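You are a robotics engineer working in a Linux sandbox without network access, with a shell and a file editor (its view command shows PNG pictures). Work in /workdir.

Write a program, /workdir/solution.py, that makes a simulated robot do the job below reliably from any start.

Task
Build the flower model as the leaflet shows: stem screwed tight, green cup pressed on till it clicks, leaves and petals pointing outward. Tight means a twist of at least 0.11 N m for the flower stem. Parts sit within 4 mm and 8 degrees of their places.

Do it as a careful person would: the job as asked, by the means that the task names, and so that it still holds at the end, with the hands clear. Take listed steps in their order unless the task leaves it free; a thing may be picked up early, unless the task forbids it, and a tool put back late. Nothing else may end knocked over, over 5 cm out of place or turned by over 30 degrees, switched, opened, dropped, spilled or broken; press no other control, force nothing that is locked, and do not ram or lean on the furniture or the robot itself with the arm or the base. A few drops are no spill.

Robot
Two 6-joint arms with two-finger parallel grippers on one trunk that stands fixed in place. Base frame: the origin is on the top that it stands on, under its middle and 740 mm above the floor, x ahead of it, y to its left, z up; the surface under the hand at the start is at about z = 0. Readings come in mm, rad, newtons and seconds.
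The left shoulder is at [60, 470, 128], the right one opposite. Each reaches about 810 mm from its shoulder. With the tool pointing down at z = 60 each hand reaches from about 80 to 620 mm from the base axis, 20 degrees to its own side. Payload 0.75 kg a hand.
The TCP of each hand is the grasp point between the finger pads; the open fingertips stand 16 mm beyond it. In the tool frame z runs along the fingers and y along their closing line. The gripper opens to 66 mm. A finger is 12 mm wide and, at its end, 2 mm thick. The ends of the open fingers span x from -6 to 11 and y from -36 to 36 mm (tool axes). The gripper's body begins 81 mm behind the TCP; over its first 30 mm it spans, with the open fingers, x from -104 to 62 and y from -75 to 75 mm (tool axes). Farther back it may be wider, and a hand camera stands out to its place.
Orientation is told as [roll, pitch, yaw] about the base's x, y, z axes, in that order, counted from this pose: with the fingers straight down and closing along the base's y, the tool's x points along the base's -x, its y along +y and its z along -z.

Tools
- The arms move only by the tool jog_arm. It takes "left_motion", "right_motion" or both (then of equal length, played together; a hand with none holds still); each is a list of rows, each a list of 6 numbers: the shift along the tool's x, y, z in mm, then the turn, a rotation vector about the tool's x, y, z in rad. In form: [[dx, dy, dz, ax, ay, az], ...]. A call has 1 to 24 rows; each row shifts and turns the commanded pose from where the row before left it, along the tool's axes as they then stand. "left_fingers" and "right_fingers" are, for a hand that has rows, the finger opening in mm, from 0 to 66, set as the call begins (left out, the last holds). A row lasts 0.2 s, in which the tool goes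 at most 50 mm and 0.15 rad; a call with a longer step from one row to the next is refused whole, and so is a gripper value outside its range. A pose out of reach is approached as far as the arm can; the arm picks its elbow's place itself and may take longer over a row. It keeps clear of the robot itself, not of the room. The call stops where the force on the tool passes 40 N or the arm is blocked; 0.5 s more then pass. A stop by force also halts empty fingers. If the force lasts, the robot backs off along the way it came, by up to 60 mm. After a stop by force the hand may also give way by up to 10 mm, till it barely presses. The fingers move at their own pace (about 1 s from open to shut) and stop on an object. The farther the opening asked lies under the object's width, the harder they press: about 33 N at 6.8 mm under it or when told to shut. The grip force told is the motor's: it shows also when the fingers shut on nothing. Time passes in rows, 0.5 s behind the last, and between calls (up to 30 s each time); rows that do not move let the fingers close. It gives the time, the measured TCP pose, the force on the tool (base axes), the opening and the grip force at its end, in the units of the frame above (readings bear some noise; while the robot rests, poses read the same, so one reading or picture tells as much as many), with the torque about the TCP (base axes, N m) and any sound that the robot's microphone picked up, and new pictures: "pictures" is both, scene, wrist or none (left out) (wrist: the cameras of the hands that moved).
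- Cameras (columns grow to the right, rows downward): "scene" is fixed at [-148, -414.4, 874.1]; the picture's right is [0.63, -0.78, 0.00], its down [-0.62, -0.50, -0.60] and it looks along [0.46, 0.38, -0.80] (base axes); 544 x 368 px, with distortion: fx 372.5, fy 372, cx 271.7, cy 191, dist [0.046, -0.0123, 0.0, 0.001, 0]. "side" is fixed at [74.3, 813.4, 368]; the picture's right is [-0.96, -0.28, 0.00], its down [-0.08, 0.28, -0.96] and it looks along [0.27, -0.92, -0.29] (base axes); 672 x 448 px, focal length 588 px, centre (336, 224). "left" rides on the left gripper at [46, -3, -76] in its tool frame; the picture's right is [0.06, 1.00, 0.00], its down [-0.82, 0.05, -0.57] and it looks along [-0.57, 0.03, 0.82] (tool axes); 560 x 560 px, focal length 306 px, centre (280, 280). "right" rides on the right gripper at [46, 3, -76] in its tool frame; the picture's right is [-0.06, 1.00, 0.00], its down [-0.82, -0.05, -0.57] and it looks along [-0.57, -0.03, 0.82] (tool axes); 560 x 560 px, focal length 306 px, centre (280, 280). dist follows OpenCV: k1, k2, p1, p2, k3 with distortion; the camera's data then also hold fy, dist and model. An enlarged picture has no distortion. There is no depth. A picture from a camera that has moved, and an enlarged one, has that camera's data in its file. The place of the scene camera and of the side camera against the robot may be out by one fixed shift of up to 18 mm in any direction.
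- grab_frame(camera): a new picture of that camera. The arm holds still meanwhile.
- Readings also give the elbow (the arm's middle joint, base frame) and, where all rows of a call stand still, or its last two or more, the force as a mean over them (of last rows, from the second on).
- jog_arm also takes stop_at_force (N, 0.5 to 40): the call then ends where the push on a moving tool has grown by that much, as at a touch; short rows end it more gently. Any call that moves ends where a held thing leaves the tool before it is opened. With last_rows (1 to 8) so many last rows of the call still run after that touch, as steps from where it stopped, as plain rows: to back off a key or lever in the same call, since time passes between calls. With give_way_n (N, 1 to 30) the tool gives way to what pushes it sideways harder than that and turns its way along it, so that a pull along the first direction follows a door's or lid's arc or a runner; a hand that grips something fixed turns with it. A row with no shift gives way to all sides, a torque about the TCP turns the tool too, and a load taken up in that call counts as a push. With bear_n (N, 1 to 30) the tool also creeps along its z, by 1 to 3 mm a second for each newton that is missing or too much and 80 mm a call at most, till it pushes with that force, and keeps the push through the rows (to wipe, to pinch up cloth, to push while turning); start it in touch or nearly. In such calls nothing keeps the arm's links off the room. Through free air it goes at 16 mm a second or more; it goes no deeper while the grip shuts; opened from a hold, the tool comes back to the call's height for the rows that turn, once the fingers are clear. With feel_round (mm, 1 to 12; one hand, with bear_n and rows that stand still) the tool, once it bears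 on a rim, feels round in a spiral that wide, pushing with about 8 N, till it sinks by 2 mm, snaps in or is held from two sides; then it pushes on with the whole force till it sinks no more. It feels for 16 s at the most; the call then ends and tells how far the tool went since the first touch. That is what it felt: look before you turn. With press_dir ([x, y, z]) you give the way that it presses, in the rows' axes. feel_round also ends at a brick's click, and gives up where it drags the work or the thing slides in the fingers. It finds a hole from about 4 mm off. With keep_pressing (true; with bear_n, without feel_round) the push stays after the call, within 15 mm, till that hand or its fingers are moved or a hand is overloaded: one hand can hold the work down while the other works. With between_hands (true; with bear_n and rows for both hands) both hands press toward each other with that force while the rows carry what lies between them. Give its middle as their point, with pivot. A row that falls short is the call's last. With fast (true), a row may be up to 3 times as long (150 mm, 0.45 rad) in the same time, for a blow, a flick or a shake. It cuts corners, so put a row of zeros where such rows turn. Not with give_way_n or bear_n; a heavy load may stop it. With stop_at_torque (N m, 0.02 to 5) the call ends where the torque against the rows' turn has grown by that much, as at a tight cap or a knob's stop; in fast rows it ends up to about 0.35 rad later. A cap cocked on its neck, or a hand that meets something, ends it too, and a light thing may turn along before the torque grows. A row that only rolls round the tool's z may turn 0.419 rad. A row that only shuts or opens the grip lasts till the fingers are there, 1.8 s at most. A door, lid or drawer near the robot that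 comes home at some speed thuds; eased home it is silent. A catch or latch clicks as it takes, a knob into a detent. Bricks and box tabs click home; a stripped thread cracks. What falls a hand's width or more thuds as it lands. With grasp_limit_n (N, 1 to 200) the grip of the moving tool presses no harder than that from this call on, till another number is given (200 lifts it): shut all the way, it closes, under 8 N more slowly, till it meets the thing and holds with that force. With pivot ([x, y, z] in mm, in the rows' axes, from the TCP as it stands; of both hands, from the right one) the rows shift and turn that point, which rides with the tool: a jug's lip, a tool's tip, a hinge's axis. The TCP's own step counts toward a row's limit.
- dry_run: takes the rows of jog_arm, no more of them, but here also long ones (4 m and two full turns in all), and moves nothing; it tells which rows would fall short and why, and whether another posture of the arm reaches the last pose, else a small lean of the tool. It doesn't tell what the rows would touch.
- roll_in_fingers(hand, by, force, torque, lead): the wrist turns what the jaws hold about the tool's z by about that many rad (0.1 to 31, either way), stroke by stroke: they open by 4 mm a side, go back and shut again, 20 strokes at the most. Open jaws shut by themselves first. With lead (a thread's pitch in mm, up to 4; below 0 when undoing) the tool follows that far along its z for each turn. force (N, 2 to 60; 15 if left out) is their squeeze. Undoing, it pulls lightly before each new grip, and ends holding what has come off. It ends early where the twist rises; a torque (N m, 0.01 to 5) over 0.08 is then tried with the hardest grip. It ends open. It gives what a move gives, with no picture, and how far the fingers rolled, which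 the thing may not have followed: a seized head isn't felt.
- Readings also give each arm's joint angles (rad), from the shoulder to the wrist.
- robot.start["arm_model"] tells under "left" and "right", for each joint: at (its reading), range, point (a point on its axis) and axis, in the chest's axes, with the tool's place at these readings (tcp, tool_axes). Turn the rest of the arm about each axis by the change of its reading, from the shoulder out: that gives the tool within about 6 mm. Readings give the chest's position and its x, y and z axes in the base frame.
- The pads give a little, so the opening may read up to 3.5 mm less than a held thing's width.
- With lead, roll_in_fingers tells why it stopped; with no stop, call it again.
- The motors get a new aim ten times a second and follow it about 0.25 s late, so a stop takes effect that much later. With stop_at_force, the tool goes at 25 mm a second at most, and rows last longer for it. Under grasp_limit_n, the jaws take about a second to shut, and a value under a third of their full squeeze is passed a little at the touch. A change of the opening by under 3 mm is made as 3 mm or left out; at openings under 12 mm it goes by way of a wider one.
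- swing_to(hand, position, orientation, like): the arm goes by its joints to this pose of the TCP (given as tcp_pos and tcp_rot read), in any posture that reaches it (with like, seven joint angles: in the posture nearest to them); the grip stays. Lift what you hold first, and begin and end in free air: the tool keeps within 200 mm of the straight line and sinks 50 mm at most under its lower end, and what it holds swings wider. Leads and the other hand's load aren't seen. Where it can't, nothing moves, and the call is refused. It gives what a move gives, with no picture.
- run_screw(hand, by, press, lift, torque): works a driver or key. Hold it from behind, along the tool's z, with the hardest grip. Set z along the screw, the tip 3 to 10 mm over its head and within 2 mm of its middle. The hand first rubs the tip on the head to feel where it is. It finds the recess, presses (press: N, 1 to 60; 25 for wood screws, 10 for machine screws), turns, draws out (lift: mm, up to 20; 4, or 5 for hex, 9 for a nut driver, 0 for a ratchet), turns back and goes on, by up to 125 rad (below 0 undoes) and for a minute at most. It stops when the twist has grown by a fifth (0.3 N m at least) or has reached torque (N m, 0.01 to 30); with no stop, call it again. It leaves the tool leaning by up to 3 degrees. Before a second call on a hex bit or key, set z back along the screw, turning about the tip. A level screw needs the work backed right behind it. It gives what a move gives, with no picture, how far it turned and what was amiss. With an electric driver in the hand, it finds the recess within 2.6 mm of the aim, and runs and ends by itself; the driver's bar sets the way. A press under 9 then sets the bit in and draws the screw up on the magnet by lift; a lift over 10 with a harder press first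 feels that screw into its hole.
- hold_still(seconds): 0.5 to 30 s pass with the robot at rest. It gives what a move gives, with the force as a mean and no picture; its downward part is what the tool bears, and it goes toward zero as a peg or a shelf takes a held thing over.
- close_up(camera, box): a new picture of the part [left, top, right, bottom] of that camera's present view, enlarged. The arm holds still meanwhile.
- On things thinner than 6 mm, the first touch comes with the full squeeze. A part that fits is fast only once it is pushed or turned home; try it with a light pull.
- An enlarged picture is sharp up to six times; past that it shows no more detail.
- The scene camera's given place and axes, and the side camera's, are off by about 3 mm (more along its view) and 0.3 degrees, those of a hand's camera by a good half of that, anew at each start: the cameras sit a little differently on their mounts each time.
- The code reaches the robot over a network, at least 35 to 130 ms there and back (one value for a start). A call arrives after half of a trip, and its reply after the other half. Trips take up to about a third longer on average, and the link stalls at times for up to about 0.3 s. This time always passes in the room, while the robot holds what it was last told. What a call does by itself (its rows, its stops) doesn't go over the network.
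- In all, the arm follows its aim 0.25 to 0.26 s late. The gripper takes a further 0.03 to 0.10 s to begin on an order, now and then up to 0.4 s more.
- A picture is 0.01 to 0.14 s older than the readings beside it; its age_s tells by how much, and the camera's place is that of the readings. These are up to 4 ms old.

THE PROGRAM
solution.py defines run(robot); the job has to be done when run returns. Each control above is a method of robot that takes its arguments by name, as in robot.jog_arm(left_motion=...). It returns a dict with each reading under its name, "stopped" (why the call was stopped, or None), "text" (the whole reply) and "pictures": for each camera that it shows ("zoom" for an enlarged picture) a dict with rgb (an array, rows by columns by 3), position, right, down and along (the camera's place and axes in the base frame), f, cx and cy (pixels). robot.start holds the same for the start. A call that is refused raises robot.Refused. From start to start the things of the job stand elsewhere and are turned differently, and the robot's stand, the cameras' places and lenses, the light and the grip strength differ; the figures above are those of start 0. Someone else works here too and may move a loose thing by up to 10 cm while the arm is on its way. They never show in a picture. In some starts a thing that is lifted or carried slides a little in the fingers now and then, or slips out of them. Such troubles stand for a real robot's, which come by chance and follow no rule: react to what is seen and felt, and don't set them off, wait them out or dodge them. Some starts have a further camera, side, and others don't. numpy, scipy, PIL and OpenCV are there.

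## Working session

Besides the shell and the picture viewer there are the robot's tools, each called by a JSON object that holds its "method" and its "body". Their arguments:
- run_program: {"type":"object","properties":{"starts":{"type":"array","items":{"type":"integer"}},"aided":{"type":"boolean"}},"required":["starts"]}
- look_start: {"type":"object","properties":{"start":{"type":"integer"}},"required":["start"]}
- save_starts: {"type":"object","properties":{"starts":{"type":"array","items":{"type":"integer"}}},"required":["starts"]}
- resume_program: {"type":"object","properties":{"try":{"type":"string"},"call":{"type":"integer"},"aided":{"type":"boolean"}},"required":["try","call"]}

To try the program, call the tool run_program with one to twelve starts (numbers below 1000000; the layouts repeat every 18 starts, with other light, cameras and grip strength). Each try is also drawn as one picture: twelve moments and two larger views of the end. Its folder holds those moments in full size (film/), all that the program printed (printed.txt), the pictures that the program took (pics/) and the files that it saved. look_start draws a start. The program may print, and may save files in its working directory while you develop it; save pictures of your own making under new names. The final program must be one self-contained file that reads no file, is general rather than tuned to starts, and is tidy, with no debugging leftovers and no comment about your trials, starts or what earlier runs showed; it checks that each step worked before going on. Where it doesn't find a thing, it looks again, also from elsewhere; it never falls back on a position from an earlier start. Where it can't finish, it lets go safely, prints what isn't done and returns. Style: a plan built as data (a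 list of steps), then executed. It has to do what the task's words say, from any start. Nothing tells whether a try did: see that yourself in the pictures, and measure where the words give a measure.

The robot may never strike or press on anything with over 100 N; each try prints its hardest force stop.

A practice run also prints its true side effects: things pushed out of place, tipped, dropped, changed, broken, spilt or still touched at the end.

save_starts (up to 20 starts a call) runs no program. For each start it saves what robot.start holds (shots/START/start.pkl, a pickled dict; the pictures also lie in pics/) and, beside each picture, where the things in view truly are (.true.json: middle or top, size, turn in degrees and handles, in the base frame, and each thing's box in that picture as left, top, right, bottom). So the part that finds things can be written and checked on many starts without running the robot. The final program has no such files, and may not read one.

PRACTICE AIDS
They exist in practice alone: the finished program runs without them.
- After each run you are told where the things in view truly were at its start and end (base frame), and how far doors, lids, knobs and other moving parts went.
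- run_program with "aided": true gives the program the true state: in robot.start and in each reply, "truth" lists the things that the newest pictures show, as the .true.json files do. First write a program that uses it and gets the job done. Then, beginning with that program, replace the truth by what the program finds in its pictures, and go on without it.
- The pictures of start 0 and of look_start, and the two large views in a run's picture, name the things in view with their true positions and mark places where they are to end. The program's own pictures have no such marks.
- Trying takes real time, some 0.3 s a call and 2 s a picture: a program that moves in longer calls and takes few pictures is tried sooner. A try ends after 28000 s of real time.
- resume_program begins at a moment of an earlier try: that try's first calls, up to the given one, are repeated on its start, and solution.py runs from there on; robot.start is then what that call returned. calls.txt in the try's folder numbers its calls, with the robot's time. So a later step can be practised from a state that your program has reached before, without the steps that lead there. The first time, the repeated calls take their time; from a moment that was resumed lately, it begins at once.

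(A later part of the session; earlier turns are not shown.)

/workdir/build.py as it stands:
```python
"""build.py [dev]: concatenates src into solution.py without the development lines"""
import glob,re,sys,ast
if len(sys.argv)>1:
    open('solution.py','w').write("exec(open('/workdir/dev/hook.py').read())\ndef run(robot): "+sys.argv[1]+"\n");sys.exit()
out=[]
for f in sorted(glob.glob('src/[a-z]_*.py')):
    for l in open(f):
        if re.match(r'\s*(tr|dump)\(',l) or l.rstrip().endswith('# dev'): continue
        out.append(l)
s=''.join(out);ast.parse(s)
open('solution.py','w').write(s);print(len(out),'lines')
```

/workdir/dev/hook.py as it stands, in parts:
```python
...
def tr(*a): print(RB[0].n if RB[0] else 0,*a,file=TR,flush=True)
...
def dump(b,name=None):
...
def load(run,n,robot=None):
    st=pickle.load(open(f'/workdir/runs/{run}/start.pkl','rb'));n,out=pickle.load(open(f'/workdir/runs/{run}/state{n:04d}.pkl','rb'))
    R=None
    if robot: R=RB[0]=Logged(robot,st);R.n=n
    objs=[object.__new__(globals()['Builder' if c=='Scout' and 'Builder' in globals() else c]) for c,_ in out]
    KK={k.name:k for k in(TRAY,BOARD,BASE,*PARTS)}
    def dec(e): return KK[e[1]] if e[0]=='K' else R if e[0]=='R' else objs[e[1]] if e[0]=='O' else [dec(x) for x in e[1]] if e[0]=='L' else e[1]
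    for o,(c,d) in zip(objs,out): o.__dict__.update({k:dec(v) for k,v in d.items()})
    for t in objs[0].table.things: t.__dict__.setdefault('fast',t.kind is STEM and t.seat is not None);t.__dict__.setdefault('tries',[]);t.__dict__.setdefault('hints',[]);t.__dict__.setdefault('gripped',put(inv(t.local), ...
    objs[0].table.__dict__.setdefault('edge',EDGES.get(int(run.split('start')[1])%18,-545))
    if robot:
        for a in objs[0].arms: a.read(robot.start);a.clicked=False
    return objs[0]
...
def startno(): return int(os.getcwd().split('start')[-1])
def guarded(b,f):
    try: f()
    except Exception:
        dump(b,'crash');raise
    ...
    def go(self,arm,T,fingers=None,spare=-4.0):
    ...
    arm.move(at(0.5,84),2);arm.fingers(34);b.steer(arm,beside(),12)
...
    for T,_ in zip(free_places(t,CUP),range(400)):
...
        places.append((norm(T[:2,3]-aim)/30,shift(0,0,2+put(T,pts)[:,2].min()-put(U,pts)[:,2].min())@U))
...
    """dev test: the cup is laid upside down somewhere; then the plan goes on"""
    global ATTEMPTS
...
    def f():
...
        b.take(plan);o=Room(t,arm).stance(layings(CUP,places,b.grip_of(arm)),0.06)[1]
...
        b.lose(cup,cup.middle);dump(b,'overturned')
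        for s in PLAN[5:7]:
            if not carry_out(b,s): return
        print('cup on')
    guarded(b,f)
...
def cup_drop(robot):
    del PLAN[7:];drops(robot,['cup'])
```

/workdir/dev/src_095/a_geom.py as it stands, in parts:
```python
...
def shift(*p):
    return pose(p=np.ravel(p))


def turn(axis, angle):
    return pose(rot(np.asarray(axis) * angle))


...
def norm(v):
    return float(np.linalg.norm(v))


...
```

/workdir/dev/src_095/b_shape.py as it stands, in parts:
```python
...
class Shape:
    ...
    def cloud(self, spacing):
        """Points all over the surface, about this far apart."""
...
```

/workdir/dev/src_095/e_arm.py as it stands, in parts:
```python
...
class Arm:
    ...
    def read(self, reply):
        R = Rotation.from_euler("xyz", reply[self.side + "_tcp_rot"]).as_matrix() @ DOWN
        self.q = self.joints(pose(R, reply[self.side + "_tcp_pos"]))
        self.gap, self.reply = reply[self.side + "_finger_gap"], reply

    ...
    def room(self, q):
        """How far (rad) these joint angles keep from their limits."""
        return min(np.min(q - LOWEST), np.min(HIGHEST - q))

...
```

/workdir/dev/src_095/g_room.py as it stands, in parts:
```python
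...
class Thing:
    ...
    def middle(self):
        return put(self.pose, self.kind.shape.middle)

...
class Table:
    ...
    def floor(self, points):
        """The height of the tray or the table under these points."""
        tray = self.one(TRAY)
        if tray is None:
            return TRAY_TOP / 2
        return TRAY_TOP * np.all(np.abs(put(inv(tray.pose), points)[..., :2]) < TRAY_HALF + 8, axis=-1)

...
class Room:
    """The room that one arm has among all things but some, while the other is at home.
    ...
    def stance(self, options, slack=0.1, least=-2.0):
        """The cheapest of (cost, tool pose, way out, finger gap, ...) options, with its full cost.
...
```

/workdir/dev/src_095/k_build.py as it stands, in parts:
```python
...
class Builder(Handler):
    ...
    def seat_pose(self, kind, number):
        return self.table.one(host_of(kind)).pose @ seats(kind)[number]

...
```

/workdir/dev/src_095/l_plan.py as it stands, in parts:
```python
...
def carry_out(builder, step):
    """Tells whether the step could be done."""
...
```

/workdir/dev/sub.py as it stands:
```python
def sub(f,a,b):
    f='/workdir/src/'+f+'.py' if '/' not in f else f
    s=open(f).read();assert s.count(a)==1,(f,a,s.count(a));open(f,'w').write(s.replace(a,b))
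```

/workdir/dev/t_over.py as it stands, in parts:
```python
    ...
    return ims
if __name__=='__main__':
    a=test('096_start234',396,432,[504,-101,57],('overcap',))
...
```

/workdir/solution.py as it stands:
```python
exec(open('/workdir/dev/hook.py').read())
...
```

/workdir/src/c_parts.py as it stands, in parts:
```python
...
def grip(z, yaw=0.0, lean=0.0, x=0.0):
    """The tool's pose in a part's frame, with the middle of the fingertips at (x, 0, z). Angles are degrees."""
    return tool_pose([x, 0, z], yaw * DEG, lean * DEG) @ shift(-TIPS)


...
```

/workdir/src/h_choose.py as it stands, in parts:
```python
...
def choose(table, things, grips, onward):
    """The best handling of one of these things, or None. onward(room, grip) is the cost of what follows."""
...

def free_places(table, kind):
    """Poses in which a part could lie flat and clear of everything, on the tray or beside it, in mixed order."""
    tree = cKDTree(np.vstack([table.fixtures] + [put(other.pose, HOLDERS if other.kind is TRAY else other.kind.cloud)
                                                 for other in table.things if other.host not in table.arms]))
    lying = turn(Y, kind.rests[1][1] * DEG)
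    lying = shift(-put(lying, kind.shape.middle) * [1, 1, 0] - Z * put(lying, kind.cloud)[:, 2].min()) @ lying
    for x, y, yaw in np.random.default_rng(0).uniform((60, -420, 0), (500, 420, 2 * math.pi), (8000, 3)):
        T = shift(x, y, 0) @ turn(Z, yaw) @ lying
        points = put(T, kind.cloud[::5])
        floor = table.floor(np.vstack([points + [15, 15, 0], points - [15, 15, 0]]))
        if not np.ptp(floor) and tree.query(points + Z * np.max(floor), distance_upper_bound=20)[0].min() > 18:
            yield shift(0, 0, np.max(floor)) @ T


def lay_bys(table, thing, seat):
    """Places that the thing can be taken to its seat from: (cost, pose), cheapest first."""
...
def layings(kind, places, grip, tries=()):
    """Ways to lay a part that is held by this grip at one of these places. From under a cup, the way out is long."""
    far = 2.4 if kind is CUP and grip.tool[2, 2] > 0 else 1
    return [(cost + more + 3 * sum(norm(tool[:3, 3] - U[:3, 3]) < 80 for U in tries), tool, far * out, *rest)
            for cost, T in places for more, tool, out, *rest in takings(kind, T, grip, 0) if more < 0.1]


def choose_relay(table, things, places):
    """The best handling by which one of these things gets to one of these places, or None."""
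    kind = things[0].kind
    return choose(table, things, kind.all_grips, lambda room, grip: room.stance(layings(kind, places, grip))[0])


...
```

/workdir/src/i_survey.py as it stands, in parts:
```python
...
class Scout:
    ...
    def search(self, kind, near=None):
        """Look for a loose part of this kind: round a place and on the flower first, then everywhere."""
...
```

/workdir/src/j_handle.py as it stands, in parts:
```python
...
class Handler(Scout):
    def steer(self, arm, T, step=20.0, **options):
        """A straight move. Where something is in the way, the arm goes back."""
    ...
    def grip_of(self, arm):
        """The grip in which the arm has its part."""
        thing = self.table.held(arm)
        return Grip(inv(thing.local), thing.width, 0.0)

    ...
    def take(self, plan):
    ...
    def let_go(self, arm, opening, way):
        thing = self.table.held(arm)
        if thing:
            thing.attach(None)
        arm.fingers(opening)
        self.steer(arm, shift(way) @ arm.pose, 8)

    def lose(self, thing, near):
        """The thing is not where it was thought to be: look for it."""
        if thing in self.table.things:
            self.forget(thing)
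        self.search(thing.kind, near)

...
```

{"method": "run_program", "body": {"starts": [234,1,3,6,8]}}

```text
start 234: the program ran to its end; ended at 636 s after 458 calls; force stops 0; side effects: none; picture: runs/097_start234/film.png
truly, at the start (base frame, mm): flower model base middle [338.0, -11.0, 26.0], turned 87.0 degrees; model petal middle [213.0, 347.0, 5.0], turned 25.0 degrees; model petal middle [345.0, 284.0, 35.0], turned -90.0 degrees; model petal middle [430.0, 284.0, 35.0], turned -90.0 degrees; model petal middle [300.0, 164.0, 35.0], turned -90.0 degrees; model petal middle [390.0, 164.0, 35.0], turned -90.0 degrees; model leaf middle [460.0, -340.0, 41.0], turned -90.0 degrees; model leaf middle [341.0, -431.0, 3.0], turned -166.0 degrees; model stamen middle [253.0, -195.0, 44.0], turned -90.0 degrees; model stamen middle [253.0, -237.0, 44.0], turned -90.0 degrees; model stamen middle [253.0, -279.0, 44.0], turned -90.0 degrees; model stamen middle [253.0, -321.0, 44.0], turned -90.0 degrees; model stamen middle [253.0, -363.0, 44.0], turned -90.0 degrees; model pistil middle [278.0, -137.0, 47.0], turned 37.0 degrees; flower stem middle [305.0, -230.0, 67.0], turned -90.0 degrees; sepal cup middle [400.0, -195.0, 34.0], turned -90.0 degrees
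truly, at the end (base frame, mm): flower model base middle [341.0, -13.0, 26.0], turned 83.0 degrees; model petal middle [213.0, 348.0, 5.0], turned 25.0 degrees; model petal middle [345.0, 285.0, 35.0], turned -90.0 degrees; model petal middle [430.0, 285.0, 35.0], turned -90.0 degrees; model petal middle [300.0, 165.0, 35.0], turned -90.0 degrees; model petal middle [390.0, 165.0, 35.0], turned -90.0 degrees; model leaf middle [360.0, -96.0, 50.0], turned -77.0 degrees; model leaf middle [378.0, 64.0, 50.0], turned 63.0 degrees; model stamen middle [253.0, -194.0, 44.0], turned -90.0 degrees; model stamen middle [253.0, -236.0, 44.0], turned -90.0 degrees; model stamen middle [253.0, -278.0, 44.0], turned -90.0 degrees; model stamen middle [253.0, -320.0, 44.0], turned -90.0 degrees; model stamen middle [253.0, -362.0, 44.0], turned -90.0 degrees; model pistil middle [278.0, -136.0, 47.0], turned 37.0 degrees; flower stem middle [341.0, -13.0, 91.0], turned -86.0 degrees; sepal cup middle [335.0, -16.0, 163.0], turned -60.0 degrees
The flower is built.

start 1: the program crashed; ended at 481 s after 319 calls; force stops 0; side effects: none; picture: runs/097_start1/film.png
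truly, at the start (base frame, mm): flower model base middle [332.0, 121.0, 26.0], turned -175.0 degrees; model petal middle [126.0, 320.0, 4.0], turned -31.0 degrees; model petal middle [343.0, 392.0, 35.0], turned -90.0 degrees; model petal middle [510.0, 430.0, 5.0], turned 116.0 degrees; model petal middle [297.0, 272.0, 35.0], turned -90.0 degrees; model petal middle [387.0, 272.0, 35.0], turned -90.0 degrees; model leaf middle [474.0, -306.0, 7.0], turned 96.0 degrees; model leaf middle [391.0, -233.0, 41.0], turned -90.0 degrees; model stamen middle [249.0, -87.0, 44.0], turned -90.0 degrees; model stamen middle [249.0, -129.0, 44.0], turned -90.0 degrees; model stamen middle [249.0, -171.0, 44.0], turned -90.0 degrees; model stamen middle [249.0, -213.0, 44.0], turned -90.0 degrees; model stamen middle [248.0, -255.0, 44.0], turned -90.0 degrees; model pistil middle [296.0, -249.0, 47.0], turned -95.0 degrees; flower stem middle [301.0, -122.0, 67.0], turned -90.0 degrees; sepal cup middle [396.0, -87.0, 34.0], turned -90.0 degrees
truly, at the end (base frame, mm): flower model base middle [333.0, 121.0, 26.0], turned -174.0 degrees; model petal middle [126.0, 320.0, 4.0], turned -31.0 degrees; model petal middle [343.0, 392.0, 35.0], turned -90.0 degrees; model petal middle [509.0, 431.0, 4.0], turned 114.0 degrees; model petal middle [298.0, 272.0, 35.0], turned -90.0 degrees; model petal middle [388.0, 271.0, 35.0], turned -90.0 degrees; model leaf middle [409.0, 159.0, 50.0], turned 26.0 degrees; model leaf middle [249.0, 142.0, 50.0], turned 166.0 degrees; model stamen middle [249.0, -87.0, 44.0], turned -90.0 degrees; model stamen middle [249.0, -129.0, 44.0], turned -90.0 degrees; model stamen middle [249.0, -171.0, 44.0], turned -90.0 degrees; model stamen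 middle [249.0, -213.0, 44.0], turned -90.0 degrees; model stamen middle [249.0, -255.0, 44.0], turned -90.0 degrees; model pistil middle [296.0, -249.0, 47.0], turned -95.0 degrees; flower stem middle [333.0, 121.0, 91.0], turned -60.0 degrees; sepal cup middle [396.0, -88.0, 34.0], turned -90.0 degrees
Traceback (most recent call last):
  File "solution.py", line 2, in run
    def run(robot): overturn(robot) if startno()!=234 else (PLAN.__delitem__(slice(7,None)), whole(robot,5))
                    ~~~~~~~~^^^^^^^
  File "<string>", line 129, in overturn
  File "<string>", line 59, in guarded
  File "<string>", line 122, in f
AttributeError: 'NoneType' object has no attribute 'arm'

start 3: the program crashed; ended at 509 s after 338 calls; force stops 0; side effects: none; picture: runs/097_start3/film.png
truly, at the start (base frame, mm): flower model base middle [306.0, -46.0, 26.0], turned -90.0 degrees; model petal middle [194.0, 283.0, 8.0], turned -30.0 degrees; model petal middle [339.0, 347.0, 11.0], turned -37.0 degrees; model petal middle [485.0, 361.0, 8.0], turned -89.0 degrees; model petal middle [189.0, 155.0, 8.0], turned 30.0 degrees; model petal middle [386.0, 148.0, 35.0], turned -90.0 degrees; model leaf middle [457.0, -356.0, 41.0], turned -90.0 degrees; model leaf middle [392.0, -357.0, 41.0], turned -90.0 degrees; model stamen middle [250.0, -211.0, 44.0], turned -90.0 degrees; model stamen middle [250.0, -253.0, 44.0], turned -90.0 degrees; model stamen middle [250.0, -295.0, 44.0], turned -90.0 degrees; model stamen middle [250.0, -337.0, 44.0], turned -90.0 degrees; model stamen middle [250.0, -379.0, 44.0], turned -90.0 degrees; model pistil middle [251.0, -158.0, 47.0], turned 36.0 degrees; flower stem middle [302.0, -246.0, 67.0],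 turned -90.0 degrees; sepal cup middle [396.0, -211.0, 34.0], turned -90.0 degrees
truly, at the end (base frame, mm): flower model base middle [307.0, -46.0, 26.0], turned -90.0 degrees; model petal middle [194.0, 283.0, 8.0], turned -30.0 degrees; model petal middle [339.0, 347.0, 10.0], turned -35.0 degrees; model petal middle [485.0, 361.0, 8.0], turned -89.0 degrees; model petal middle [189.0, 156.0, 8.0], turned 30.0 degrees; model petal middle [386.0, 148.0, 35.0], turned -90.0 degrees; model leaf middle [277.0, 34.0, 50.0], turned 110.0 degrees; model leaf middle [277.0, -127.0, 50.0], turned -110.0 degrees; model stamen middle [250.0, -211.0, 44.0], turned -90.0 degrees; model stamen middle [250.0, -253.0, 44.0], turned -90.0 degrees; model stamen middle [250.0, -295.0, 44.0], turned -90.0 degrees; model stamen middle [250.0, -337.0, 44.0], turned -90.0 degrees; model stamen middle [250.0, -379.0, 44.0], turned -90.0 degrees; model pistil middle [122.0, -223.0, 11.0], turned -109.0 degrees; flower stem middle [307.0, -46.0, 91.0], turned -68.0 degrees; sepal cup middle [396.0, -211.0, 34.0], turned -90.0 degrees
Traceback (most recent call last):
  File "solution.py", line 2, in run
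    def run(robot): overturn(robot) if startno()!=234 else (PLAN.__delitem__(slice(7,None)), whole(robot,5))
                    ~~~~~~~~^^^^^^^
  File "<string>", line 129, in overturn
  File "<string>", line 59, in guarded
  File "<string>", line 122, in f
AttributeError: 'NoneType' object has no attribute 'arm'

start 6: the program crashed; ended at 503 s after 319 calls; force stops 0; side effects: none; picture: runs/097_start6/film.png
truly, at the start (base frame, mm): flower model base middle [224.0, 14.0, 26.0], turned 87.0 degrees; model petal middle [20.0, 270.0, 4.0], turned -89.0 degrees; model petal middle [228.0, 347.0, 13.0], turned -110.0 degrees; model petal middle [378.0, 303.0, 35.0], turned -90.0 degrees; model petal middle [249.0, 183.0, 35.0], turned -90.0 degrees; model petal middle [339.0, 183.0, 35.0], turned -90.0 degrees; model leaf middle [409.0, -322.0, 41.0], turned -90.0 degrees; model leaf middle [344.0, -322.0, 41.0], turned -90.0 degrees; model stamen middle [202.0, -176.0, 44.0], turned -90.0 degrees; model stamen middle [202.0, -218.0, 44.0], turned -90.0 degrees; model stamen middle [202.0, -260.0, 44.0], turned -90.0 degrees; model stamen middle [202.0, -302.0, 44.0], turned -90.0 degrees; model stamen middle [202.0, -344.0, 44.0], turned -90.0 degrees; model pistil middle [146.0, -268.0, 47.0], turned 33.0 degrees; flower stem middle [254.0, -211.0, 67.0], turned -90.0 degrees; sepal cup middle [348.0, -176.0, 34.0], turned -90.0 degrees
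truly, at the end (base frame, mm): flower model base middle [224.0, 14.0, 26.0], turned 87.0 degrees; model petal middle [20.0, 270.0, 4.0], turned -89.0 degrees; model petal middle [228.0, 347.0, 13.0], turned -110.0 degrees; model petal middle [379.0, 303.0, 35.0], turned -90.0 degrees; model petal middle [249.0, 183.0, 35.0], turned -90.0 degrees; model petal middle [339.0, 183.0, 35.0], turned -90.0 degrees; model leaf middle [257.0, 93.0, 50.0], turned 67.0 degrees; model leaf middle [248.0, -68.0, 50.0], turned -73.0 degrees; model stamen middle [202.0, -176.0, 44.0], turned -90.0 degrees; model stamen middle [202.0, -218.0, 44.0], turned -90.0 degrees; model stamen middle [202.0, -260.0, 44.0], turned -90.0 degrees; model stamen middle [202.0, -302.0, 44.0], turned -90.0 degrees; model stamen middle [202.0, -344.0, 44.0], turned -90.0 degrees; model pistil middle [146.0, -268.0, 47.0], turned 33.0 degrees; flower stem middle [224.0, 14.0, 91.0], turned -56.0 degrees; sepal cup middle [348.0, -176.0, 34.0], turned -90.0 degrees
Traceback (most recent call last):
  File "solution.py", line 2, in run
    def run(robot): overturn(robot) if startno()!=234 else (PLAN.__delitem__(slice(7,None)), whole(robot,5))
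                    ~~~~~~~~^^^^^^^
  File "<string>", line 129, in overturn
  File "<string>", line 59, in guarded
  File "<string>", line 122, in f
AttributeError: 'NoneType' object has no attribute 'arm'

start 8: the program crashed; ended at 484 s after 299 calls; force stops 0; side effects: none; picture: runs/097_start8/film.png
truly, at the start (base frame, mm): flower model base middle [338.0, 14.0, 26.0], turned -179.0 degrees; model petal middle [244.0, 300.0, 35.0], turned -90.0 degrees; model petal middle [199.0, 155.0, 8.0], turned -4.0 degrees; model petal middle [493.0, 365.0, 4.0], turned 142.0 degrees; model petal middle [284.0, 180.0, 35.0], turned -90.0 degrees; model petal middle [374.0, 180.0, 35.0], turned -90.0 degrees; model leaf middle [444.0, -324.0, 41.0], turned -90.0 degrees; model leaf middle [379.0, -324.0, 41.0], turned -90.0 degrees; model stamen middle [237.0, -179.0, 44.0], turned -90.0 degrees; model stamen middle [237.0, -221.0, 44.0], turned -90.0 degrees; model stamen middle [237.0, -263.0, 44.0], turned -90.0 degrees; model stamen middle [237.0, -305.0, 44.0], turned -90.0 degrees; model stamen middle [237.0, -347.0, 44.0], turned -90.0 degrees; model pistil middle [199.0, -183.0, 47.0], turned 52.0 degrees; flower stem middle [289.0, -214.0, 67.0], turned -90.0 degrees; sepal cup middle [384.0, -179.0, 34.0], turned -90.0 degrees
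truly, at the end (base frame, mm): flower model base middle [338.0, 14.0, 26.0], turned -179.0 degrees; model petal middle [244.0, 300.0, 35.0], turned -90.0 degrees; model petal middle [199.0, 155.0, 8.0], turned -4.0 degrees; model petal middle [493.0, 365.0, 4.0], turned 142.0 degrees; model petal middle [284.0, 180.0, 35.0], turned -90.0 degrees; model petal middle [374.0, 180.0, 35.0], turned -90.0 degrees; model leaf middle [257.0, 41.0, 50.0], turned 161.0 degrees; model leaf middle [418.0, 45.0, 50.0], turned 21.0 degrees; model stamen middle [237.0, -179.0, 44.0], turned -90.0 degrees; model stamen middle [237.0, -221.0, 44.0], turned -90.0 degrees; model stamen middle [237.0, -263.0, 44.0], turned -90.0 degrees; model stamen middle [237.0, -305.0, 44.0], turned -90.0 degrees; model stamen middle [237.0, -347.0, 44.0], turned -90.0 degrees; model pistil middle [199.0, -183.0, 47.0], turned 52.0 degrees; flower stem middle [338.0, 14.0, 91.0], turned -97.0 degrees; sepal cup middle [384.0, -179.0, 34.0], turned -90.0 degrees
Traceback (most recent call last):
  File "solution.py", line 2, in run
    def run(robot): overturn(robot) if startno()!=234 else (PLAN.__delitem__(slice(7,None)), whole(robot,5))
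                    ~~~~~~~~^^^^^^^
  File "<string>", line 129, in overturn
  File "<string>", line 59, in guarded
  File "<string>", line 122, in f
AttributeError: 'NoneType' object has no attribute 'arm'
```

```bash
cd /workdir; python3 - <<'EOF'
s=open('dev/hook.py').read();i=s.index('def overturn(robot):');j=s.index('def cup_drop')
s=s[:i]+'''def overturn_plan(b,seed):
    t=b.table;cup=t.one(CUP);pts=CUP.shape.points;rng=np.random.default_rng(seed);places=[];aim=rng.uniform((150,-300),(450,100))
    for T,_ in zip(free_places(t,CUP),range(400)):
        U=T@shift(-63,0,0)@turn(Y,106*DEG)@shift(-63,0,0)
        places.append((norm(T[:2,3]-aim)/30,shift(0,0,2+put(T,pts)[:,2].min()-put(U,pts)[:,2].min())@U))
    grips=[Grip(grip(5.5,yaw,lean,3*np.sign(lean)),28,abs(lean)/20) for lean in (42,-42,52,-52) for yaw in range(0,72,12)]
    return choose(t,[cup],grips,lambda room,g:room.stance(layings(CUP,places,g))[0]),places
def overturn(robot,run,n,seed=0):
    """dev test: the cup is laid upside down somewhere; then the plan goes on"""
    global ATTEMPTS
    ATTEMPTS=5;b=load(run,n,robot);t=b.table
    def f():
        cup=t.one(CUP);plan,places=overturn_plan(b,seed+startno());arm=plan.arm
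        b.take(plan);o=Room(t,arm).stance(layings(CUP,places,b.grip_of(arm)),0.06)[1]
        b.go(arm,shift(0,0,24)@o[1]);b.steer(arm,o[1],4);b.let_go(arm,46,2.4*o[2]);tr('OVERTURNED',cup.middle.round())
        b.lose(cup,cup.middle);dump(b,'overturned')
        for s in PLAN[5:7]:
            if not carry_out(b,s): return
        print('cup on')
    guarded(b,f)
def last_state(k): return int(sorted(glob.glob(f'/workdir/runs/097_start{k}/state*.pkl'))[-1][-8:-4])
'''+s[j:]
open('dev/hook.py','w').write(s)
EOF
cd /tmp; cat > t.py <<'EOF'
exec(open('/workdir/dev/hook.py').read())
for k in (1,3,6,8):
    n=last_state(k);b=load(f'097_start{k}',n);p,pl=overturn_plan(b,k)
    o=p and Room(b.table,p.arm,p.thing).stance(layings(CUP,pl,p.grip))[1]
    print(k,n,len(pl),p and (p.arm.side,round(p.cost,1),o[1][:3,3],o[1][:3,2]))
EOF
timeout 400 python3 t.py; cd /workdir; python3 build.py "overturn(robot,f'097_start{startno()}',last_state(startno()))"
```

```text
1 319 400 ('left', np.float64(9.2), array([122.35,  84.26,  62.01]), array([ 0.83, -0.34, -0.44]))
3 338 69 ('right', np.float64(6.7), array([ 78.94, -89.36,  68.57]), array([-0.62,  0.66, -0.42]))
6 319 0 None
8 299 171 ('right', np.float64(7.9), array([ 68.45, 133.61,  68.85]), array([-0.53,  0.72, -0.44]))
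```

{"method": "resume_program", "body": {"try": "097_start1", "call": 319}}

```text
start 1: the program ran to its end; ended at 692 s after 139 calls; force stops 0; side effects: none; picture: runs/098_start1/film.png
truly, at the start (base frame, mm): flower model base middle [332.0, 121.0, 26.0], turned -175.0 degrees; model petal middle [126.0, 320.0, 4.0], turned -31.0 degrees; model petal middle [343.0, 392.0, 35.0], turned -90.0 degrees; model petal middle [510.0, 430.0, 5.0], turned 116.0 degrees; model petal middle [297.0, 272.0, 35.0], turned -90.0 degrees; model petal middle [387.0, 272.0, 35.0], turned -90.0 degrees; model leaf middle [474.0, -306.0, 7.0], turned 96.0 degrees; model leaf middle [391.0, -233.0, 41.0], turned -90.0 degrees; model stamen middle [249.0, -87.0, 44.0], turned -90.0 degrees; model stamen middle [249.0, -129.0, 44.0], turned -90.0 degrees; model stamen middle [249.0, -171.0, 44.0], turned -90.0 degrees; model stamen middle [249.0, -213.0, 44.0], turned -90.0 degrees; model stamen middle [248.0, -255.0, 44.0], turned -90.0 degrees; model pistil middle [296.0, -249.0, 47.0], turned -95.0 degrees; flower stem middle [301.0, -122.0, 67.0], turned -90.0 degrees; sepal cup middle [396.0, -87.0, 34.0], turned -90.0 degrees
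truly, at the end (base frame, mm): flower model base middle [333.0, 121.0, 26.0], turned -174.0 degrees; model petal middle [126.0, 320.0, 4.0], turned -31.0 degrees; model petal middle [343.0, 392.0, 35.0], turned -90.0 degrees; model petal middle [509.0, 431.0, 4.0], turned 114.0 degrees; model petal middle [298.0, 272.0, 35.0], turned -90.0 degrees; model petal middle [388.0, 271.0, 35.0], turned -90.0 degrees; model leaf middle [409.0, 159.0, 50.0], turned 26.0 degrees; model leaf middle [249.0, 142.0, 50.0], turned 166.0 degrees; model stamen middle [249.0, -87.0, 44.0], turned -90.0 degrees; model stamen middle [249.0, -129.0, 44.0], turned -90.0 degrees; model stamen middle [249.0, -171.0, 44.0], turned -90.0 degrees; model stamen middle [249.0, -213.0, 44.0], turned -90.0 degrees; model stamen middle [249.0, -255.0, 44.0], turned -90.0 degrees; model pistil middle [296.0, -249.0, 47.0], turned -95.0 degrees; flower stem middle [333.0, 121.0, 91.0], turned -60.0 degrees; sepal cup middle [325.0, 123.0, 163.0], turned -102.0 degrees
set the cup on the stem: the right arm was stopped: stopped in row 10 (right hand): the held thing left the tool; the commanded pose is now the measured one
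cup on
```

```bash
cd /workdir; cut -c1-150 runs/098_start1/trace.txt | grep -v "bear\|in_fingers" | head -60
```

```text
322  fit spot cup 1.00 279 [402.8 -87.5  44.4] tilt 0.3 d [-1.7 -1.4  0.6] [ 0.1 -0.4 -0.2]
325  fit spot cup 0.91 267 [402.7 -87.6  44.4] tilt 0.3 d [-0.  -0.1  0. ] [-0.1 -0.   0.1]
330 TAKE cup left cost 9.2 lean 42 off [ 9.   0.9 17.1] gap 25.8
332 EXAMINED 0 0.86 205 [ 0.3 -0.5  0.2  0.2 -0.8 -0.2] True
339 OVERTURNED [151.  79.  69.]
343  fit spot cup 0.66 320 [78.9 97.3 14.3] tilt 177.5 d [-1.7 -1.8  1.2] [-2.5  1.6 -0.8]
346  fit spot cup 1.00 291 [ 80.  100.1  15.9] tilt 179.9 d [0.3 0.2 0.2] [-0.3  0.2  0. ]
346 STATE overturned
349  fit spot cup 0.61 320 [79.5 97.1 14.8] tilt 179.0 d [0.6 1.5 1. ] [ 0.7  0.9 -0.3]
352  fit spot cup 0.99 320 [ 79.8 100.2  15.6] tilt 179.6 d [-0.1  0.6  0.1] [-0.  -0.3  0.2]
357  fit spot cup 0.97 253 [ 78.2 101.4  16.2] tilt 179.7 d [ 1.9 -0.8 -0.7] [ 0.1  0.5 -0.8]
360  fit spot cup 1.00 231 [ 78.1 101.8  16.1] tilt 179.4 d [0.4 0.1 0.1] [0.1 0.4 0.1]
363 TAKE cup right cost 10.6 lean 46 off [-18.4   0.7  32.6] gap 30.7
365 EXAMINED 0 0.95 210 [-1.1  0.   0.5 -0.1 -1.2 -0.1] True
366 SETBACK the right arm was stopped: stopped in row 10 (right hand): the held thing left the tool; the commanded pose is now the measured one
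366 STATE setback
372  fit spot cup 0.68 320 [ 93.9 146.9  12.9] tilt 179.1 d [1.2 2.3 2.7] [ 1.2  0.1 -0.5]
375  fit spot cup 0.85 320 [ 93.4 150.2  15.5] tilt 179.8 d [ 0.3 -0.1  0.1] [ 0.   0.1 -0. ]
378  fit spot cup 0.72 320 [ 93.2 149.3  15.8] tilt 179.7 d [-0.2  0.1 -0.7] [-0.1  0.  -0.1]
381  fit spot cup 1.00 317 [ 93.1 150.   15.6] tilt 179.7 d [0.1 0.1 0.2] [-0.1  0.2 -0. ]
385  fit spot cup 0.97 246 [ 91.1 151.   16.6] tilt 179.6 d [ 0.1 -2.3 -1. ] [ 0.4  0.1 -0.6]
388  fit spot cup 0.99 239 [ 91.3 152.   16.5] tilt 179.6 d [ 1.  -0.2  0.1] [0.1 0.1 0.1]
393 TAKE cup right cost 10.6 lean 45 off [-19.1   0.1  31.6] gap 29.0
395 EXAMINED 0 0.99 214 [ 0.1 -0.2  0.8  0.1 -0.   0.3] True
399 EXAMINED 0 0.86 213 [ 0.  -0.1  0.2  0.1 -0.  -0. ] True
400 LAY cup [339. -30.  64.] 10.1
405  fit spot cup 0.08 287 [328.1   5.6  72.6] tilt 66.0 d [ 0.2 -1.5 -0.9] [ 2.3  2.5 -1.9]
405  fit spot cup 0.14 299 [335.3   9.1  71.8] tilt 65.3 d [ 4.6 -3.1  2.9] [ 0.2  5.7 -5.8]
408  fit spot cup 0.98 317 [334.8 -42.9  42.9] tilt 0.5 d [-0.6  0.4 -1.1] [0.  0.2 0.1]
408 view 3.65 [0. 0. 0.]
411  fit spot stalk 0.73 218 [332.4 121.5  32.3] tilt 0.1 d [ 0.2 -1.1  0.1] [-0.2  0.   0. ]
414  fit spot cup 0.96 272 [335.  -43.7  44.7] tilt 0.1 d [-0.2 -0.8  1.8] [-0.1 -0.3 -0.1]
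417  fit spot cup 0.96 256 [335.5 -44.2  44.5] tilt 0.0 d [ 0.1 -0.7 -0.2] [-0.1 -0.1 -0.2]
422 TAKE cup left cost 0.1 lean 10 off [ 3.8 -0.2 17. ] gap 25.3
424 EXAMINED 0 0.98 213 [-0.   0.2 -0.2 -0.   0.3 -0.1] True
426 EXAMINED 0 0.98 213 [ 0.  -0.  -0.1 -0.  -0.  -0. ] True
430 over 1.2 [ 0.3 -0.3 13.7]
431    lower [-0.1 -0.6 10.6] [6.8, -8.3, 1.6] 25.3
436    height True slid 0.3 5.2
440  fit spot cup 0.99 252 [332.2 121.5 179.1] tilt 0.0 d [ 0.  -0.2  5.1] [-0.  -0.1  0.1]
440 SEATED cup [ 0.  -0.2  5.1 -0.  -0.1  0.1]
440 STATE set the cup on the stem
442  fit spot cup 0.97 244 [332.5 121.4 179.4] tilt 0.0 d [ 0.1 -0.3  0.3] [ 0.   0.1 -0. ]
444  fit spot cup 0.97 243 [332.4 121.1 179.5] tilt 0.0 d [-0.2 -0.1  0. ] [-0.  0.  0.]
458  fit spot cup 0.97 247 [332.1 121.6 173.3] tilt 1.0 d [ 0.1 -0.  -0.7] [-0.8  0.5  0.4]
458 STATE press the cup till it clicks
```

View /workdir/runs/098_start1/film.png

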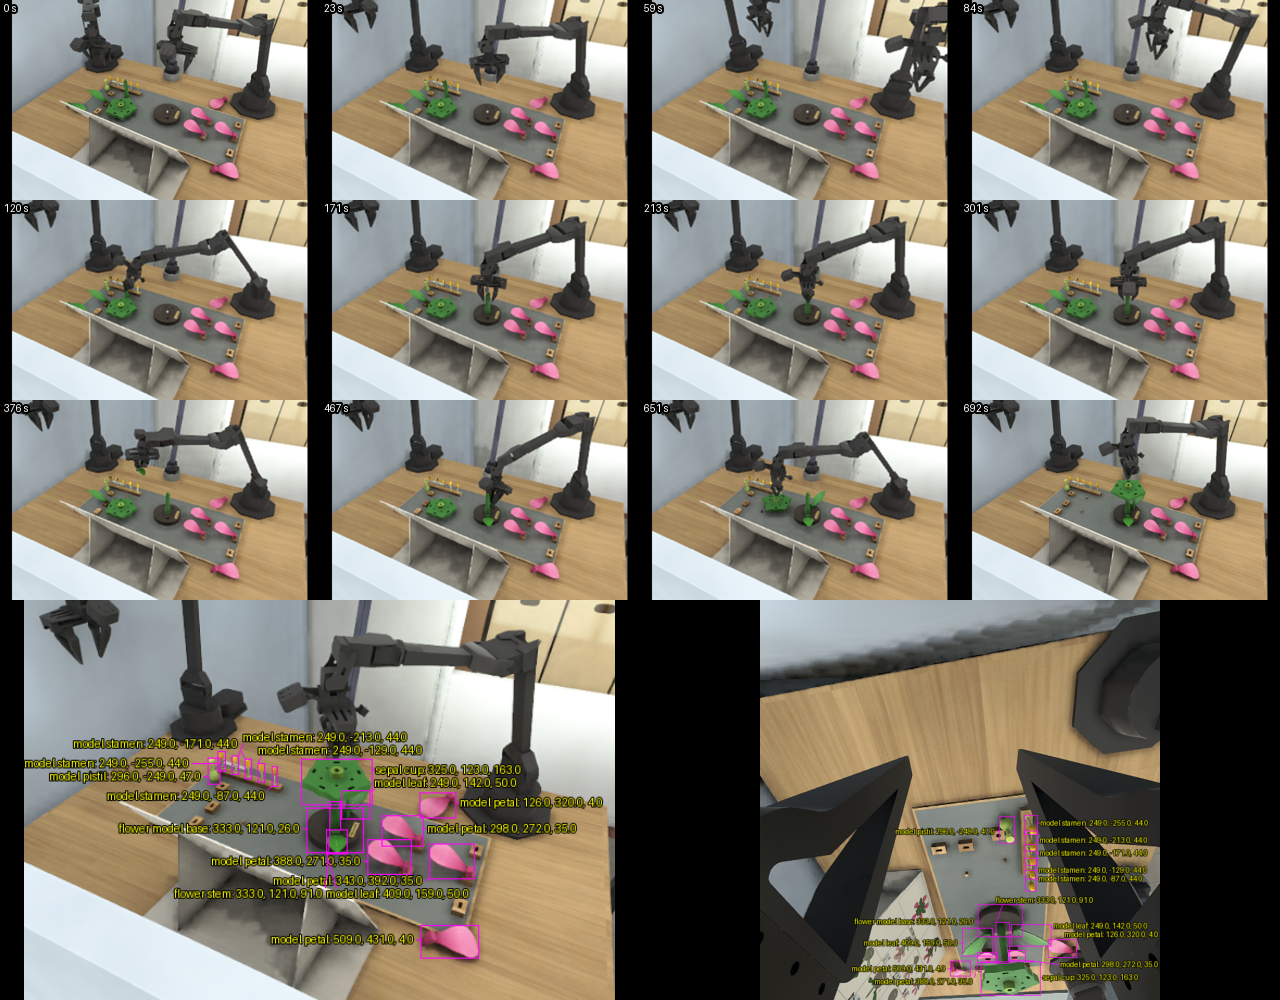

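```bash
cd /workdir; cat > dev/t_over3.py <<'EOF'
exec(open('/workdir/dev/hook.py').read())
import re
done={}
for d in sorted(glob.glob('/workdir/runs/0[89]*_start*'))[::-1]:
    k=int(d.split('start')[1])%18
    if k in done or not os.path.exists(d+'/trace.txt'): continue
    m=re.search(r'^(\d+) STATE put in leaf 2',open(d+'/trace.txt').read(),re.M)
    if m and os.path.exists(d+'/start.pkl'): done[k]=(os.path.basename(d),int(m[1]))
def count(t,margin,pegs,edge=15):
    kind=CUP;H=HOLDERS if pegs else HOLDERS[:-2]
    tree=cKDTree(np.vstack([t.fixtures]+[put(o.pose,H if o.kind is TRAY else o.kind.cloud) for o in t.things if o.kind is not CUP]));n=0
    for x,y,yaw in np.random.default_rng(0).uniform((60,-420,0),(500,420,6.28),(3000,3)):
        P=put(shift(x,y,CUP_FOOT)@turn(Z,yaw),kind.cloud[::5]);fl=t.floor(np.vstack([P+[edge,edge,0],P-[edge,edge,0]]))
        n+=not np.ptp(fl) and tree.query(P+Z*np.max(fl),distance_upper_bound=20)[0].min()>margin
    return n
if __name__=='__main__':
  for k,(r,n) in sorted(done.items()):
    t=load(r,n).table;print(k,r,n,count(t,18,1),count(t,12,1),count(t,18,0),count(t,8,1),flush=True)
EOF
cd /tmp; timeout 550 python3 /workdir/dev/t_over3.py
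```

```text
0 097_start234 401 155 189 177 234
1 097_start1 319 173 230 211 266
2 084_start110 317 197 255 228 304
3 097_start3 338 30 74 56 137
4 085_start130 285 161 208 186 260
5 092_start167 311 149 198 182 236
6 097_start6 319 15 60 56 98
7 092_start169 294 130 191 160 259
8 097_start8 299 71 112 92 141
9 091_start153 317 261 322 301 367
10 091_start154 286 36 78 67 144
11 092_start173 304 67 120 98 146
12 085_start138 294 37 80 72 114
13 092_start193 328 124 172 145 210
14 092_start176 311 97 137 128 179
15 091_start159 278 87 122 105 158
16 092_start196 337 167 222 200 264
17 091_start161 314 106 151 138 183
```

{"method": "resume_program", "body": {"try": "097_start8", "call": 299}}

```text
start 8: the program ran to its end; ended at 675 s after 134 calls; force stops 0; side effects: none; picture: runs/099_start8/film.png
truly, at the start (base frame, mm): flower model base middle [338.0, 14.0, 26.0], turned -179.0 degrees; model petal middle [244.0, 300.0, 35.0], turned -90.0 degrees; model petal middle [199.0, 155.0, 8.0], turned -4.0 degrees; model petal middle [493.0, 365.0, 4.0], turned 142.0 degrees; model petal middle [284.0, 180.0, 35.0], turned -90.0 degrees; model petal middle [374.0, 180.0, 35.0], turned -90.0 degrees; model leaf middle [444.0, -324.0, 41.0], turned -90.0 degrees; model leaf middle [379.0, -324.0, 41.0], turned -90.0 degrees; model stamen middle [237.0, -179.0, 44.0], turned -90.0 degrees; model stamen middle [237.0, -221.0, 44.0], turned -90.0 degrees; model stamen middle [237.0, -263.0, 44.0], turned -90.0 degrees; model stamen middle [237.0, -305.0, 44.0], turned -90.0 degrees; model stamen middle [237.0, -347.0, 44.0], turned -90.0 degrees; model pistil middle [199.0, -183.0, 47.0], turned 52.0 degrees; flower stem middle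 [289.0, -214.0, 67.0], turned -90.0 degrees; sepal cup middle [384.0, -179.0, 34.0], turned -90.0 degrees
truly, at the end (base frame, mm): flower model base middle [338.0, 14.0, 26.0], turned -179.0 degrees; model petal middle [244.0, 300.0, 35.0], turned -90.0 degrees; model petal middle [202.0, 155.0, 8.0], turned -4.0 degrees; model petal middle [493.0, 365.0, 4.0], turned 142.0 degrees; model petal middle [284.0, 180.0, 35.0], turned -90.0 degrees; model petal middle [374.0, 180.0, 35.0], turned -90.0 degrees; model leaf middle [257.0, 41.0, 50.0], turned 161.0 degrees; model leaf middle [418.0, 45.0, 50.0], turned 21.0 degrees; model stamen middle [237.0, -179.0, 44.0], turned -90.0 degrees; model stamen middle [237.0, -221.0, 44.0], turned -90.0 degrees; model stamen middle [237.0, -263.0, 44.0], turned -90.0 degrees; model stamen middle [237.0, -305.0, 44.0], turned -90.0 degrees; model stamen middle [237.0, -347.0, 44.0], turned -90.0 degrees; model pistil middle [199.0, -183.0, 47.0], turned 52.0 degrees; flower stem middle [338.0, 14.0, 91.0], turned -97.0 degrees; sepal cup middle [345.0, 16.0, 163.0], turned 108.0 degrees
set the cup on the stem: the right arm was stopped: stopped in row 6 (right hand): the held thing left the tool; the commanded pose is now the measured one
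cup on
```

```bash
cd /workdir; cut -c1-130 runs/099_start8/trace.txt | grep -E "TAKE|EXAM|SETB|LAY|OVERT"; for r in 098_start1 099_start8; do grep -B5 -A2 "left the tool" runs/$r/calls.log | cut -c1-170; echo; done; python3 - <<'EOF'
import pickle,glob,numpy as np,cv2
ims=[]
for r in('098_start1','099_start8'):
    for f in sorted(glob.glob(f'runs/{r}/ex*.pkl'))[1:4]:
        d=pickle.load(open(f,'rb'));im=cv2.resize(np.clip(d['rgb'].astype(np.float32),0,255).astype(np.uint8)[...,::-1].copy(),(420,420));cv2.putText(im,r[:3]+' '+f[-8:-4],(4,14),0,.5,(0,255,255));ims.append(im)
cv2.imwrite('/tmp/m.png',np.vstack([np.hstack(ims[:3]),np.hstack(ims[3:6])]))
EOF
```

```text
311 TAKE cup right cost 7.9 lean 42 off [-1.5 -1.4 19.1] gap 26.9
313 EXAMINED 0 0.98 218 [ 0.   0.   0.9  0.2 -0.1  0.1] True
319 OVERTURNED [ 55. 160.  60.]
341 TAKE cup right cost 10.8 lean 45 off [-18.4   0.   32.8] gap 29.1
343 EXAMINED 0 0.94 217 [-0.2 -0.2  0.2  0.2 -0.1 -0.1] True
348 EXAMINED 0 0.9 218 [ 0.   0.   0.2 -0.   0.1 -0.1] True
349 LAY cup [ 355. -143.   65.] 10.4
369 TAKE cup right cost 0.3 lean 20 off [ 3.9  0.1 19.3] gap 27.2
371 EXAMINED 0 0.94 223 [ 0.6  0.1 -0.1  0.1 -0.2  0.1] True
372 SETBACK the right arm was stopped: stopped in row 6 (right hand): the held thing left the tool; the commanded pose is now the 
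386 TAKE cup right cost 0.3 lean 20 off [ 5.2 -0.1 18.6] gap 27.2
388 EXAMINED 0 0.97 253 [ 0.   0.   0.1  0.   0.2 -0.1] True
391 EXAMINED 0 0.91 253 [ 0.   0.  -0.1 -0.1  0.  -0. ] True
361 t=564.9 jog_arm {'right_motion': 1} pos [93.0, 80.4, 65.1] F [0.6, 1.2, 2.5] M [-0.11, 0.09, 0.11] gap 49.6 0.1 | 
362 t=566.2 jog_arm {'right_motion': 4} pos [85.3, 90.5, 52.5] F [-1.7, -8.1, 3.2] M [-0.09, 0.08, 0.2] gap 49.6 0.1 | 
363 t=567.4 jog_arm {'right_motion': 1, 'grasp_limit_n': 200, 'right_fingers': 0.0} pos [85.2, 91.8, 53.1] F [-1.0, -4.7, 0.9] M [-0.08, 0.15, 0.11] gap 30.7 32.7 | 
364 t=568.3 jog_arm {'right_motion': 2} pos [85.5, 91.7, 54.4] F [0.2, 1.2, -7.0] M [0.13, -0.06, -0.25] gap 30.7 32.9 | 
365 t=None close_up {'camera': 'right', 'box': [65, 55, 522, 512]} 
366 t=571.7 jog_arm {'right_motion': 24} pos [104.5, 114.8, 142.6] F [-1.7, -5.9, -1.8] M [0.16, 0.01, -0.14] gap 0.0 23.7 | stopped in row 10 (right hand): the held thin
367 t=572.9 jog_arm {'right_motion': 1, 'right_fingers': 34.0} pos [104.3, 115.1, 143.0] F [0.2, 1.2, 0.3] M [-0.16, -0.04, 0.14] gap 34.0 0.0 | 
368 t=578.2 jog_arm {'right_motion': 24} pos [367.3, -478.9, 316.6] F [5.7, -0.2, 1.8] M [0.07, -0.17, 0.02] gap 34.0 0.0 | 

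367 t=606.1 jog_arm {'right_motion': 1} pos [381.4, -159.7, 62.9] F [4.3, 3.9, -3.7] M [0.11, -0.03, -0.05] gap 46.1 0.0 | 
368 t=606.9 jog_arm {'right_motion': 1} pos [381.1, -161.9, 63.2] F [3.6, 3.3, -3.3] M [0.1, -0.17, 0.04] gap 46.1 0.1 | 
369 t=608.2 jog_arm {'right_motion': 1, 'grasp_limit_n': 200, 'right_fingers': 0.0} pos [381.0, -162.4, 63.2] F [5.3, 4.9, -0.2] M [-0.11, 0.05, 0.03] gap 27.2 32.7 | 
370 t=609.2 jog_arm {'right_motion': 2} pos [381.7, -162.1, 69.0] F [0.4, 0.9, -6.7] M [0.07, -0.19, 0.05] gap 27.2 33.1 | 
371 t=None close_up {'camera': 'right', 'box': [0, 0, 560, 560]} 
372 t=611.9 jog_arm {'right_motion': 24} pos [381.8, -160.8, 132.1] F [2.4, 1.8, 1.7] M [-0.11, 0.11, 0.05] gap 0.0 23.4 | stopped in row 6 (right hand): the held thing l
373 t=613.1 jog_arm {'right_motion': 1, 'right_fingers': 34.0} pos [381.6, -161.0, 131.9] F [1.7, 2.5, 0.8] M [-0.15, 0.13, 0.0] gap 33.9 0.1 | 
374 t=614.5 jog_arm {'right_motion': 4} pos [314.4, -218.8, 239.0] F [-0.2, 0.1, -4.1] M [0.03, -0.19, -0.01] gap 33.9 0.0 | 
```

View /tmp/m.png

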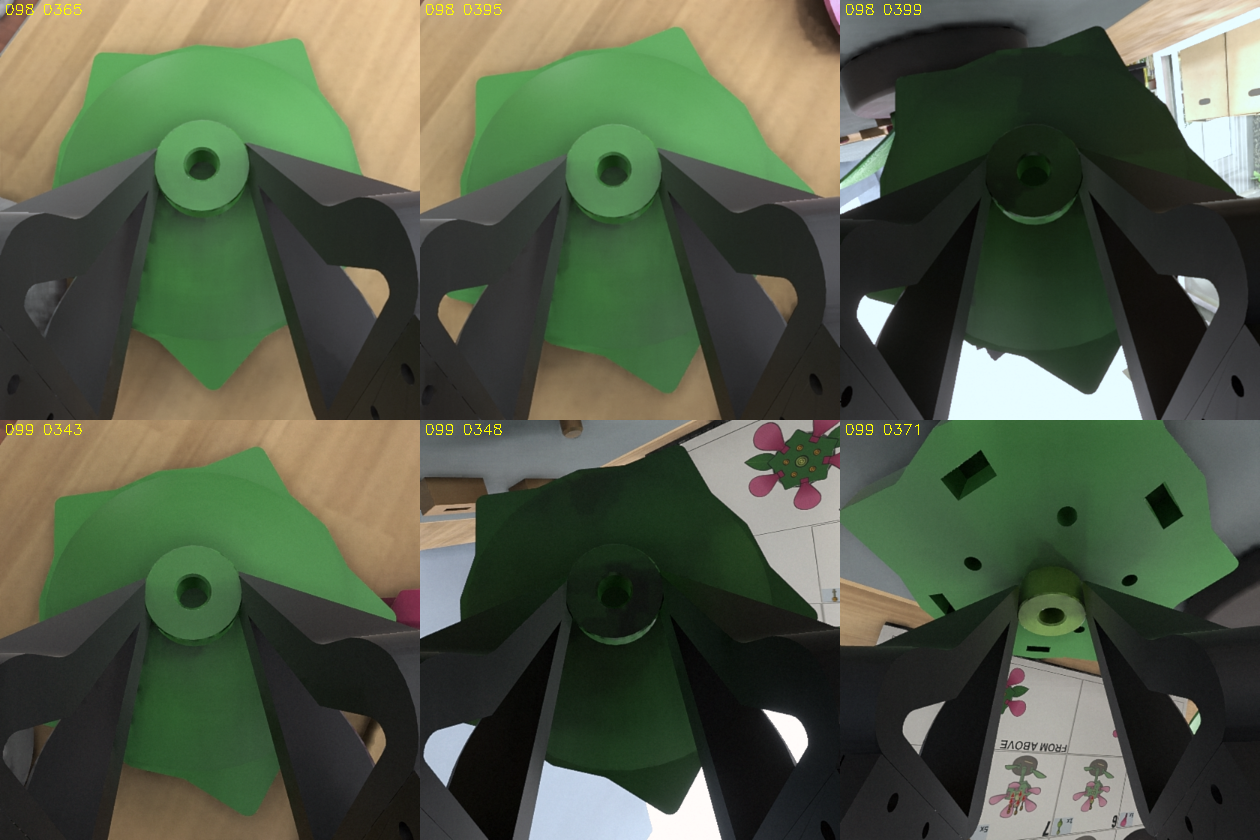

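```bash
cd /workdir; cat > /tmp/edit.py <<'EOF'
exec(open('dev/sub.py').read())
sub('h_choose','''def free_places(table, kind):
    """Poses in which a part could lie flat and clear of everything, on the tray or beside it, in mixed order."""
    tree = cKDTree(np.vstack([table.fixtures] + [put(other.pose, HOLDERS if other.kind is TRAY else other.kind.cloud)
                                                 for other in table.things if other.host not in table.arms]))
''','''def free_places(table, kind):
    """Poses in which a part could lie flat and clear of everything, on the tray or beside it, in mixed order.
    The cup is large: it has to do with less room round it, and may go where it is now."""
    others = [other for other in table.things if other.host not in table.arms and not other.kind is kind is CUP]
    tree = cKDTree(np.vstack([table.fixtures] + [put(other.pose, HOLDERS if other.kind is TRAY else other.kind.cloud)
                                                 for other in others]))
    spare = 12 if kind is CUP else 18
''')
sub('h_choose','distance_upper_bound=20)[0].min() > 18:','distance_upper_bound=20)[0].min() > spare:')
EOF
python3 /tmp/edit.py; cat > dev/t_over4.py <<'EOF'
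__name__='x';exec(open('/workdir/dev/t_over3.py').read())
for k in map(int,sys.argv[1:]):
    b=load(*done[k]);t=b.table;cup=t.one(CUP);seat=b.seat_pose(CUP,0);home=cup.middle;s=f'{k}:'
    spots=[home[:2]]+[T[:2,3] for T,_ in zip(free_places(t,CUP),range(3))]
    for xy in spots:
        T=turn(Z,xy[0])@turn(Y,6*DEG)@turn(X,math.pi);cup.pose=shift(*xy,t.floor(np.r_[xy,0])-put(T,CUP.shape.points)[:,2].min())@T
        places=lay_bys(t,cup,seat);r=choose_relay(t,[cup],places);s+=f' {xy.round()} n{len(places)} '+(f'{r.cost:.1f}{r.arm.side[0]}' if r else 'NONE')
    print(s,flush=True)
EOF
cd /tmp; for a in "3 6" "10 12" "8 11" "15 14"; do timeout 500 python3 /workdir/dev/t_over4.py $a & done; wait
```

```text
3: [ 399. -207.] n552 10.4r [ 347. -192.] n552 10.3r [ 73. 260.] n552 10.5l [ 73. 190.] n552 10.4r
10: [ 395. -192.] n699 10.7r [ 347. -192.] n699 10.6r [ 316. -132.] n699 10.7r [ 345. -196.] n699 10.7r
15: [ 390. -196.] n867 10.6r [ 347. -192.] n867 10.5r [ 73. 260.] n867 10.6l [ 73. 190.] n867 10.6r
8: [ 385. -180.] n825 10.7r [ 347. -192.] n825 10.6r [ 73. 260.] n825 10.5l [ 316. -132.] n825 10.7l
6: [ 346. -175.] n450 10.4r [338. -98.] n450 10.5r [ 316. -132.] n450 10.4r [ 312. -175.] n450 10.4r
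12: [ 353. -140.] n588 10.4r [338. -98.] n588 10.4l [367. -88.] n588 10.4l [ 316. -132.] n588 10.4r
14: [ 400. -193.] n900 10.6r [ 347. -192.] n900 10.6r [ 316. -132.] n900 10.6r [ 73. 190.] n900 10.6l
11: [ 381. -191.] n855 10.4r [ 347. -192.] n855 10.4r [ 73. 190.] n855 10.4l [ 345. -196.] n855 10.4r
```

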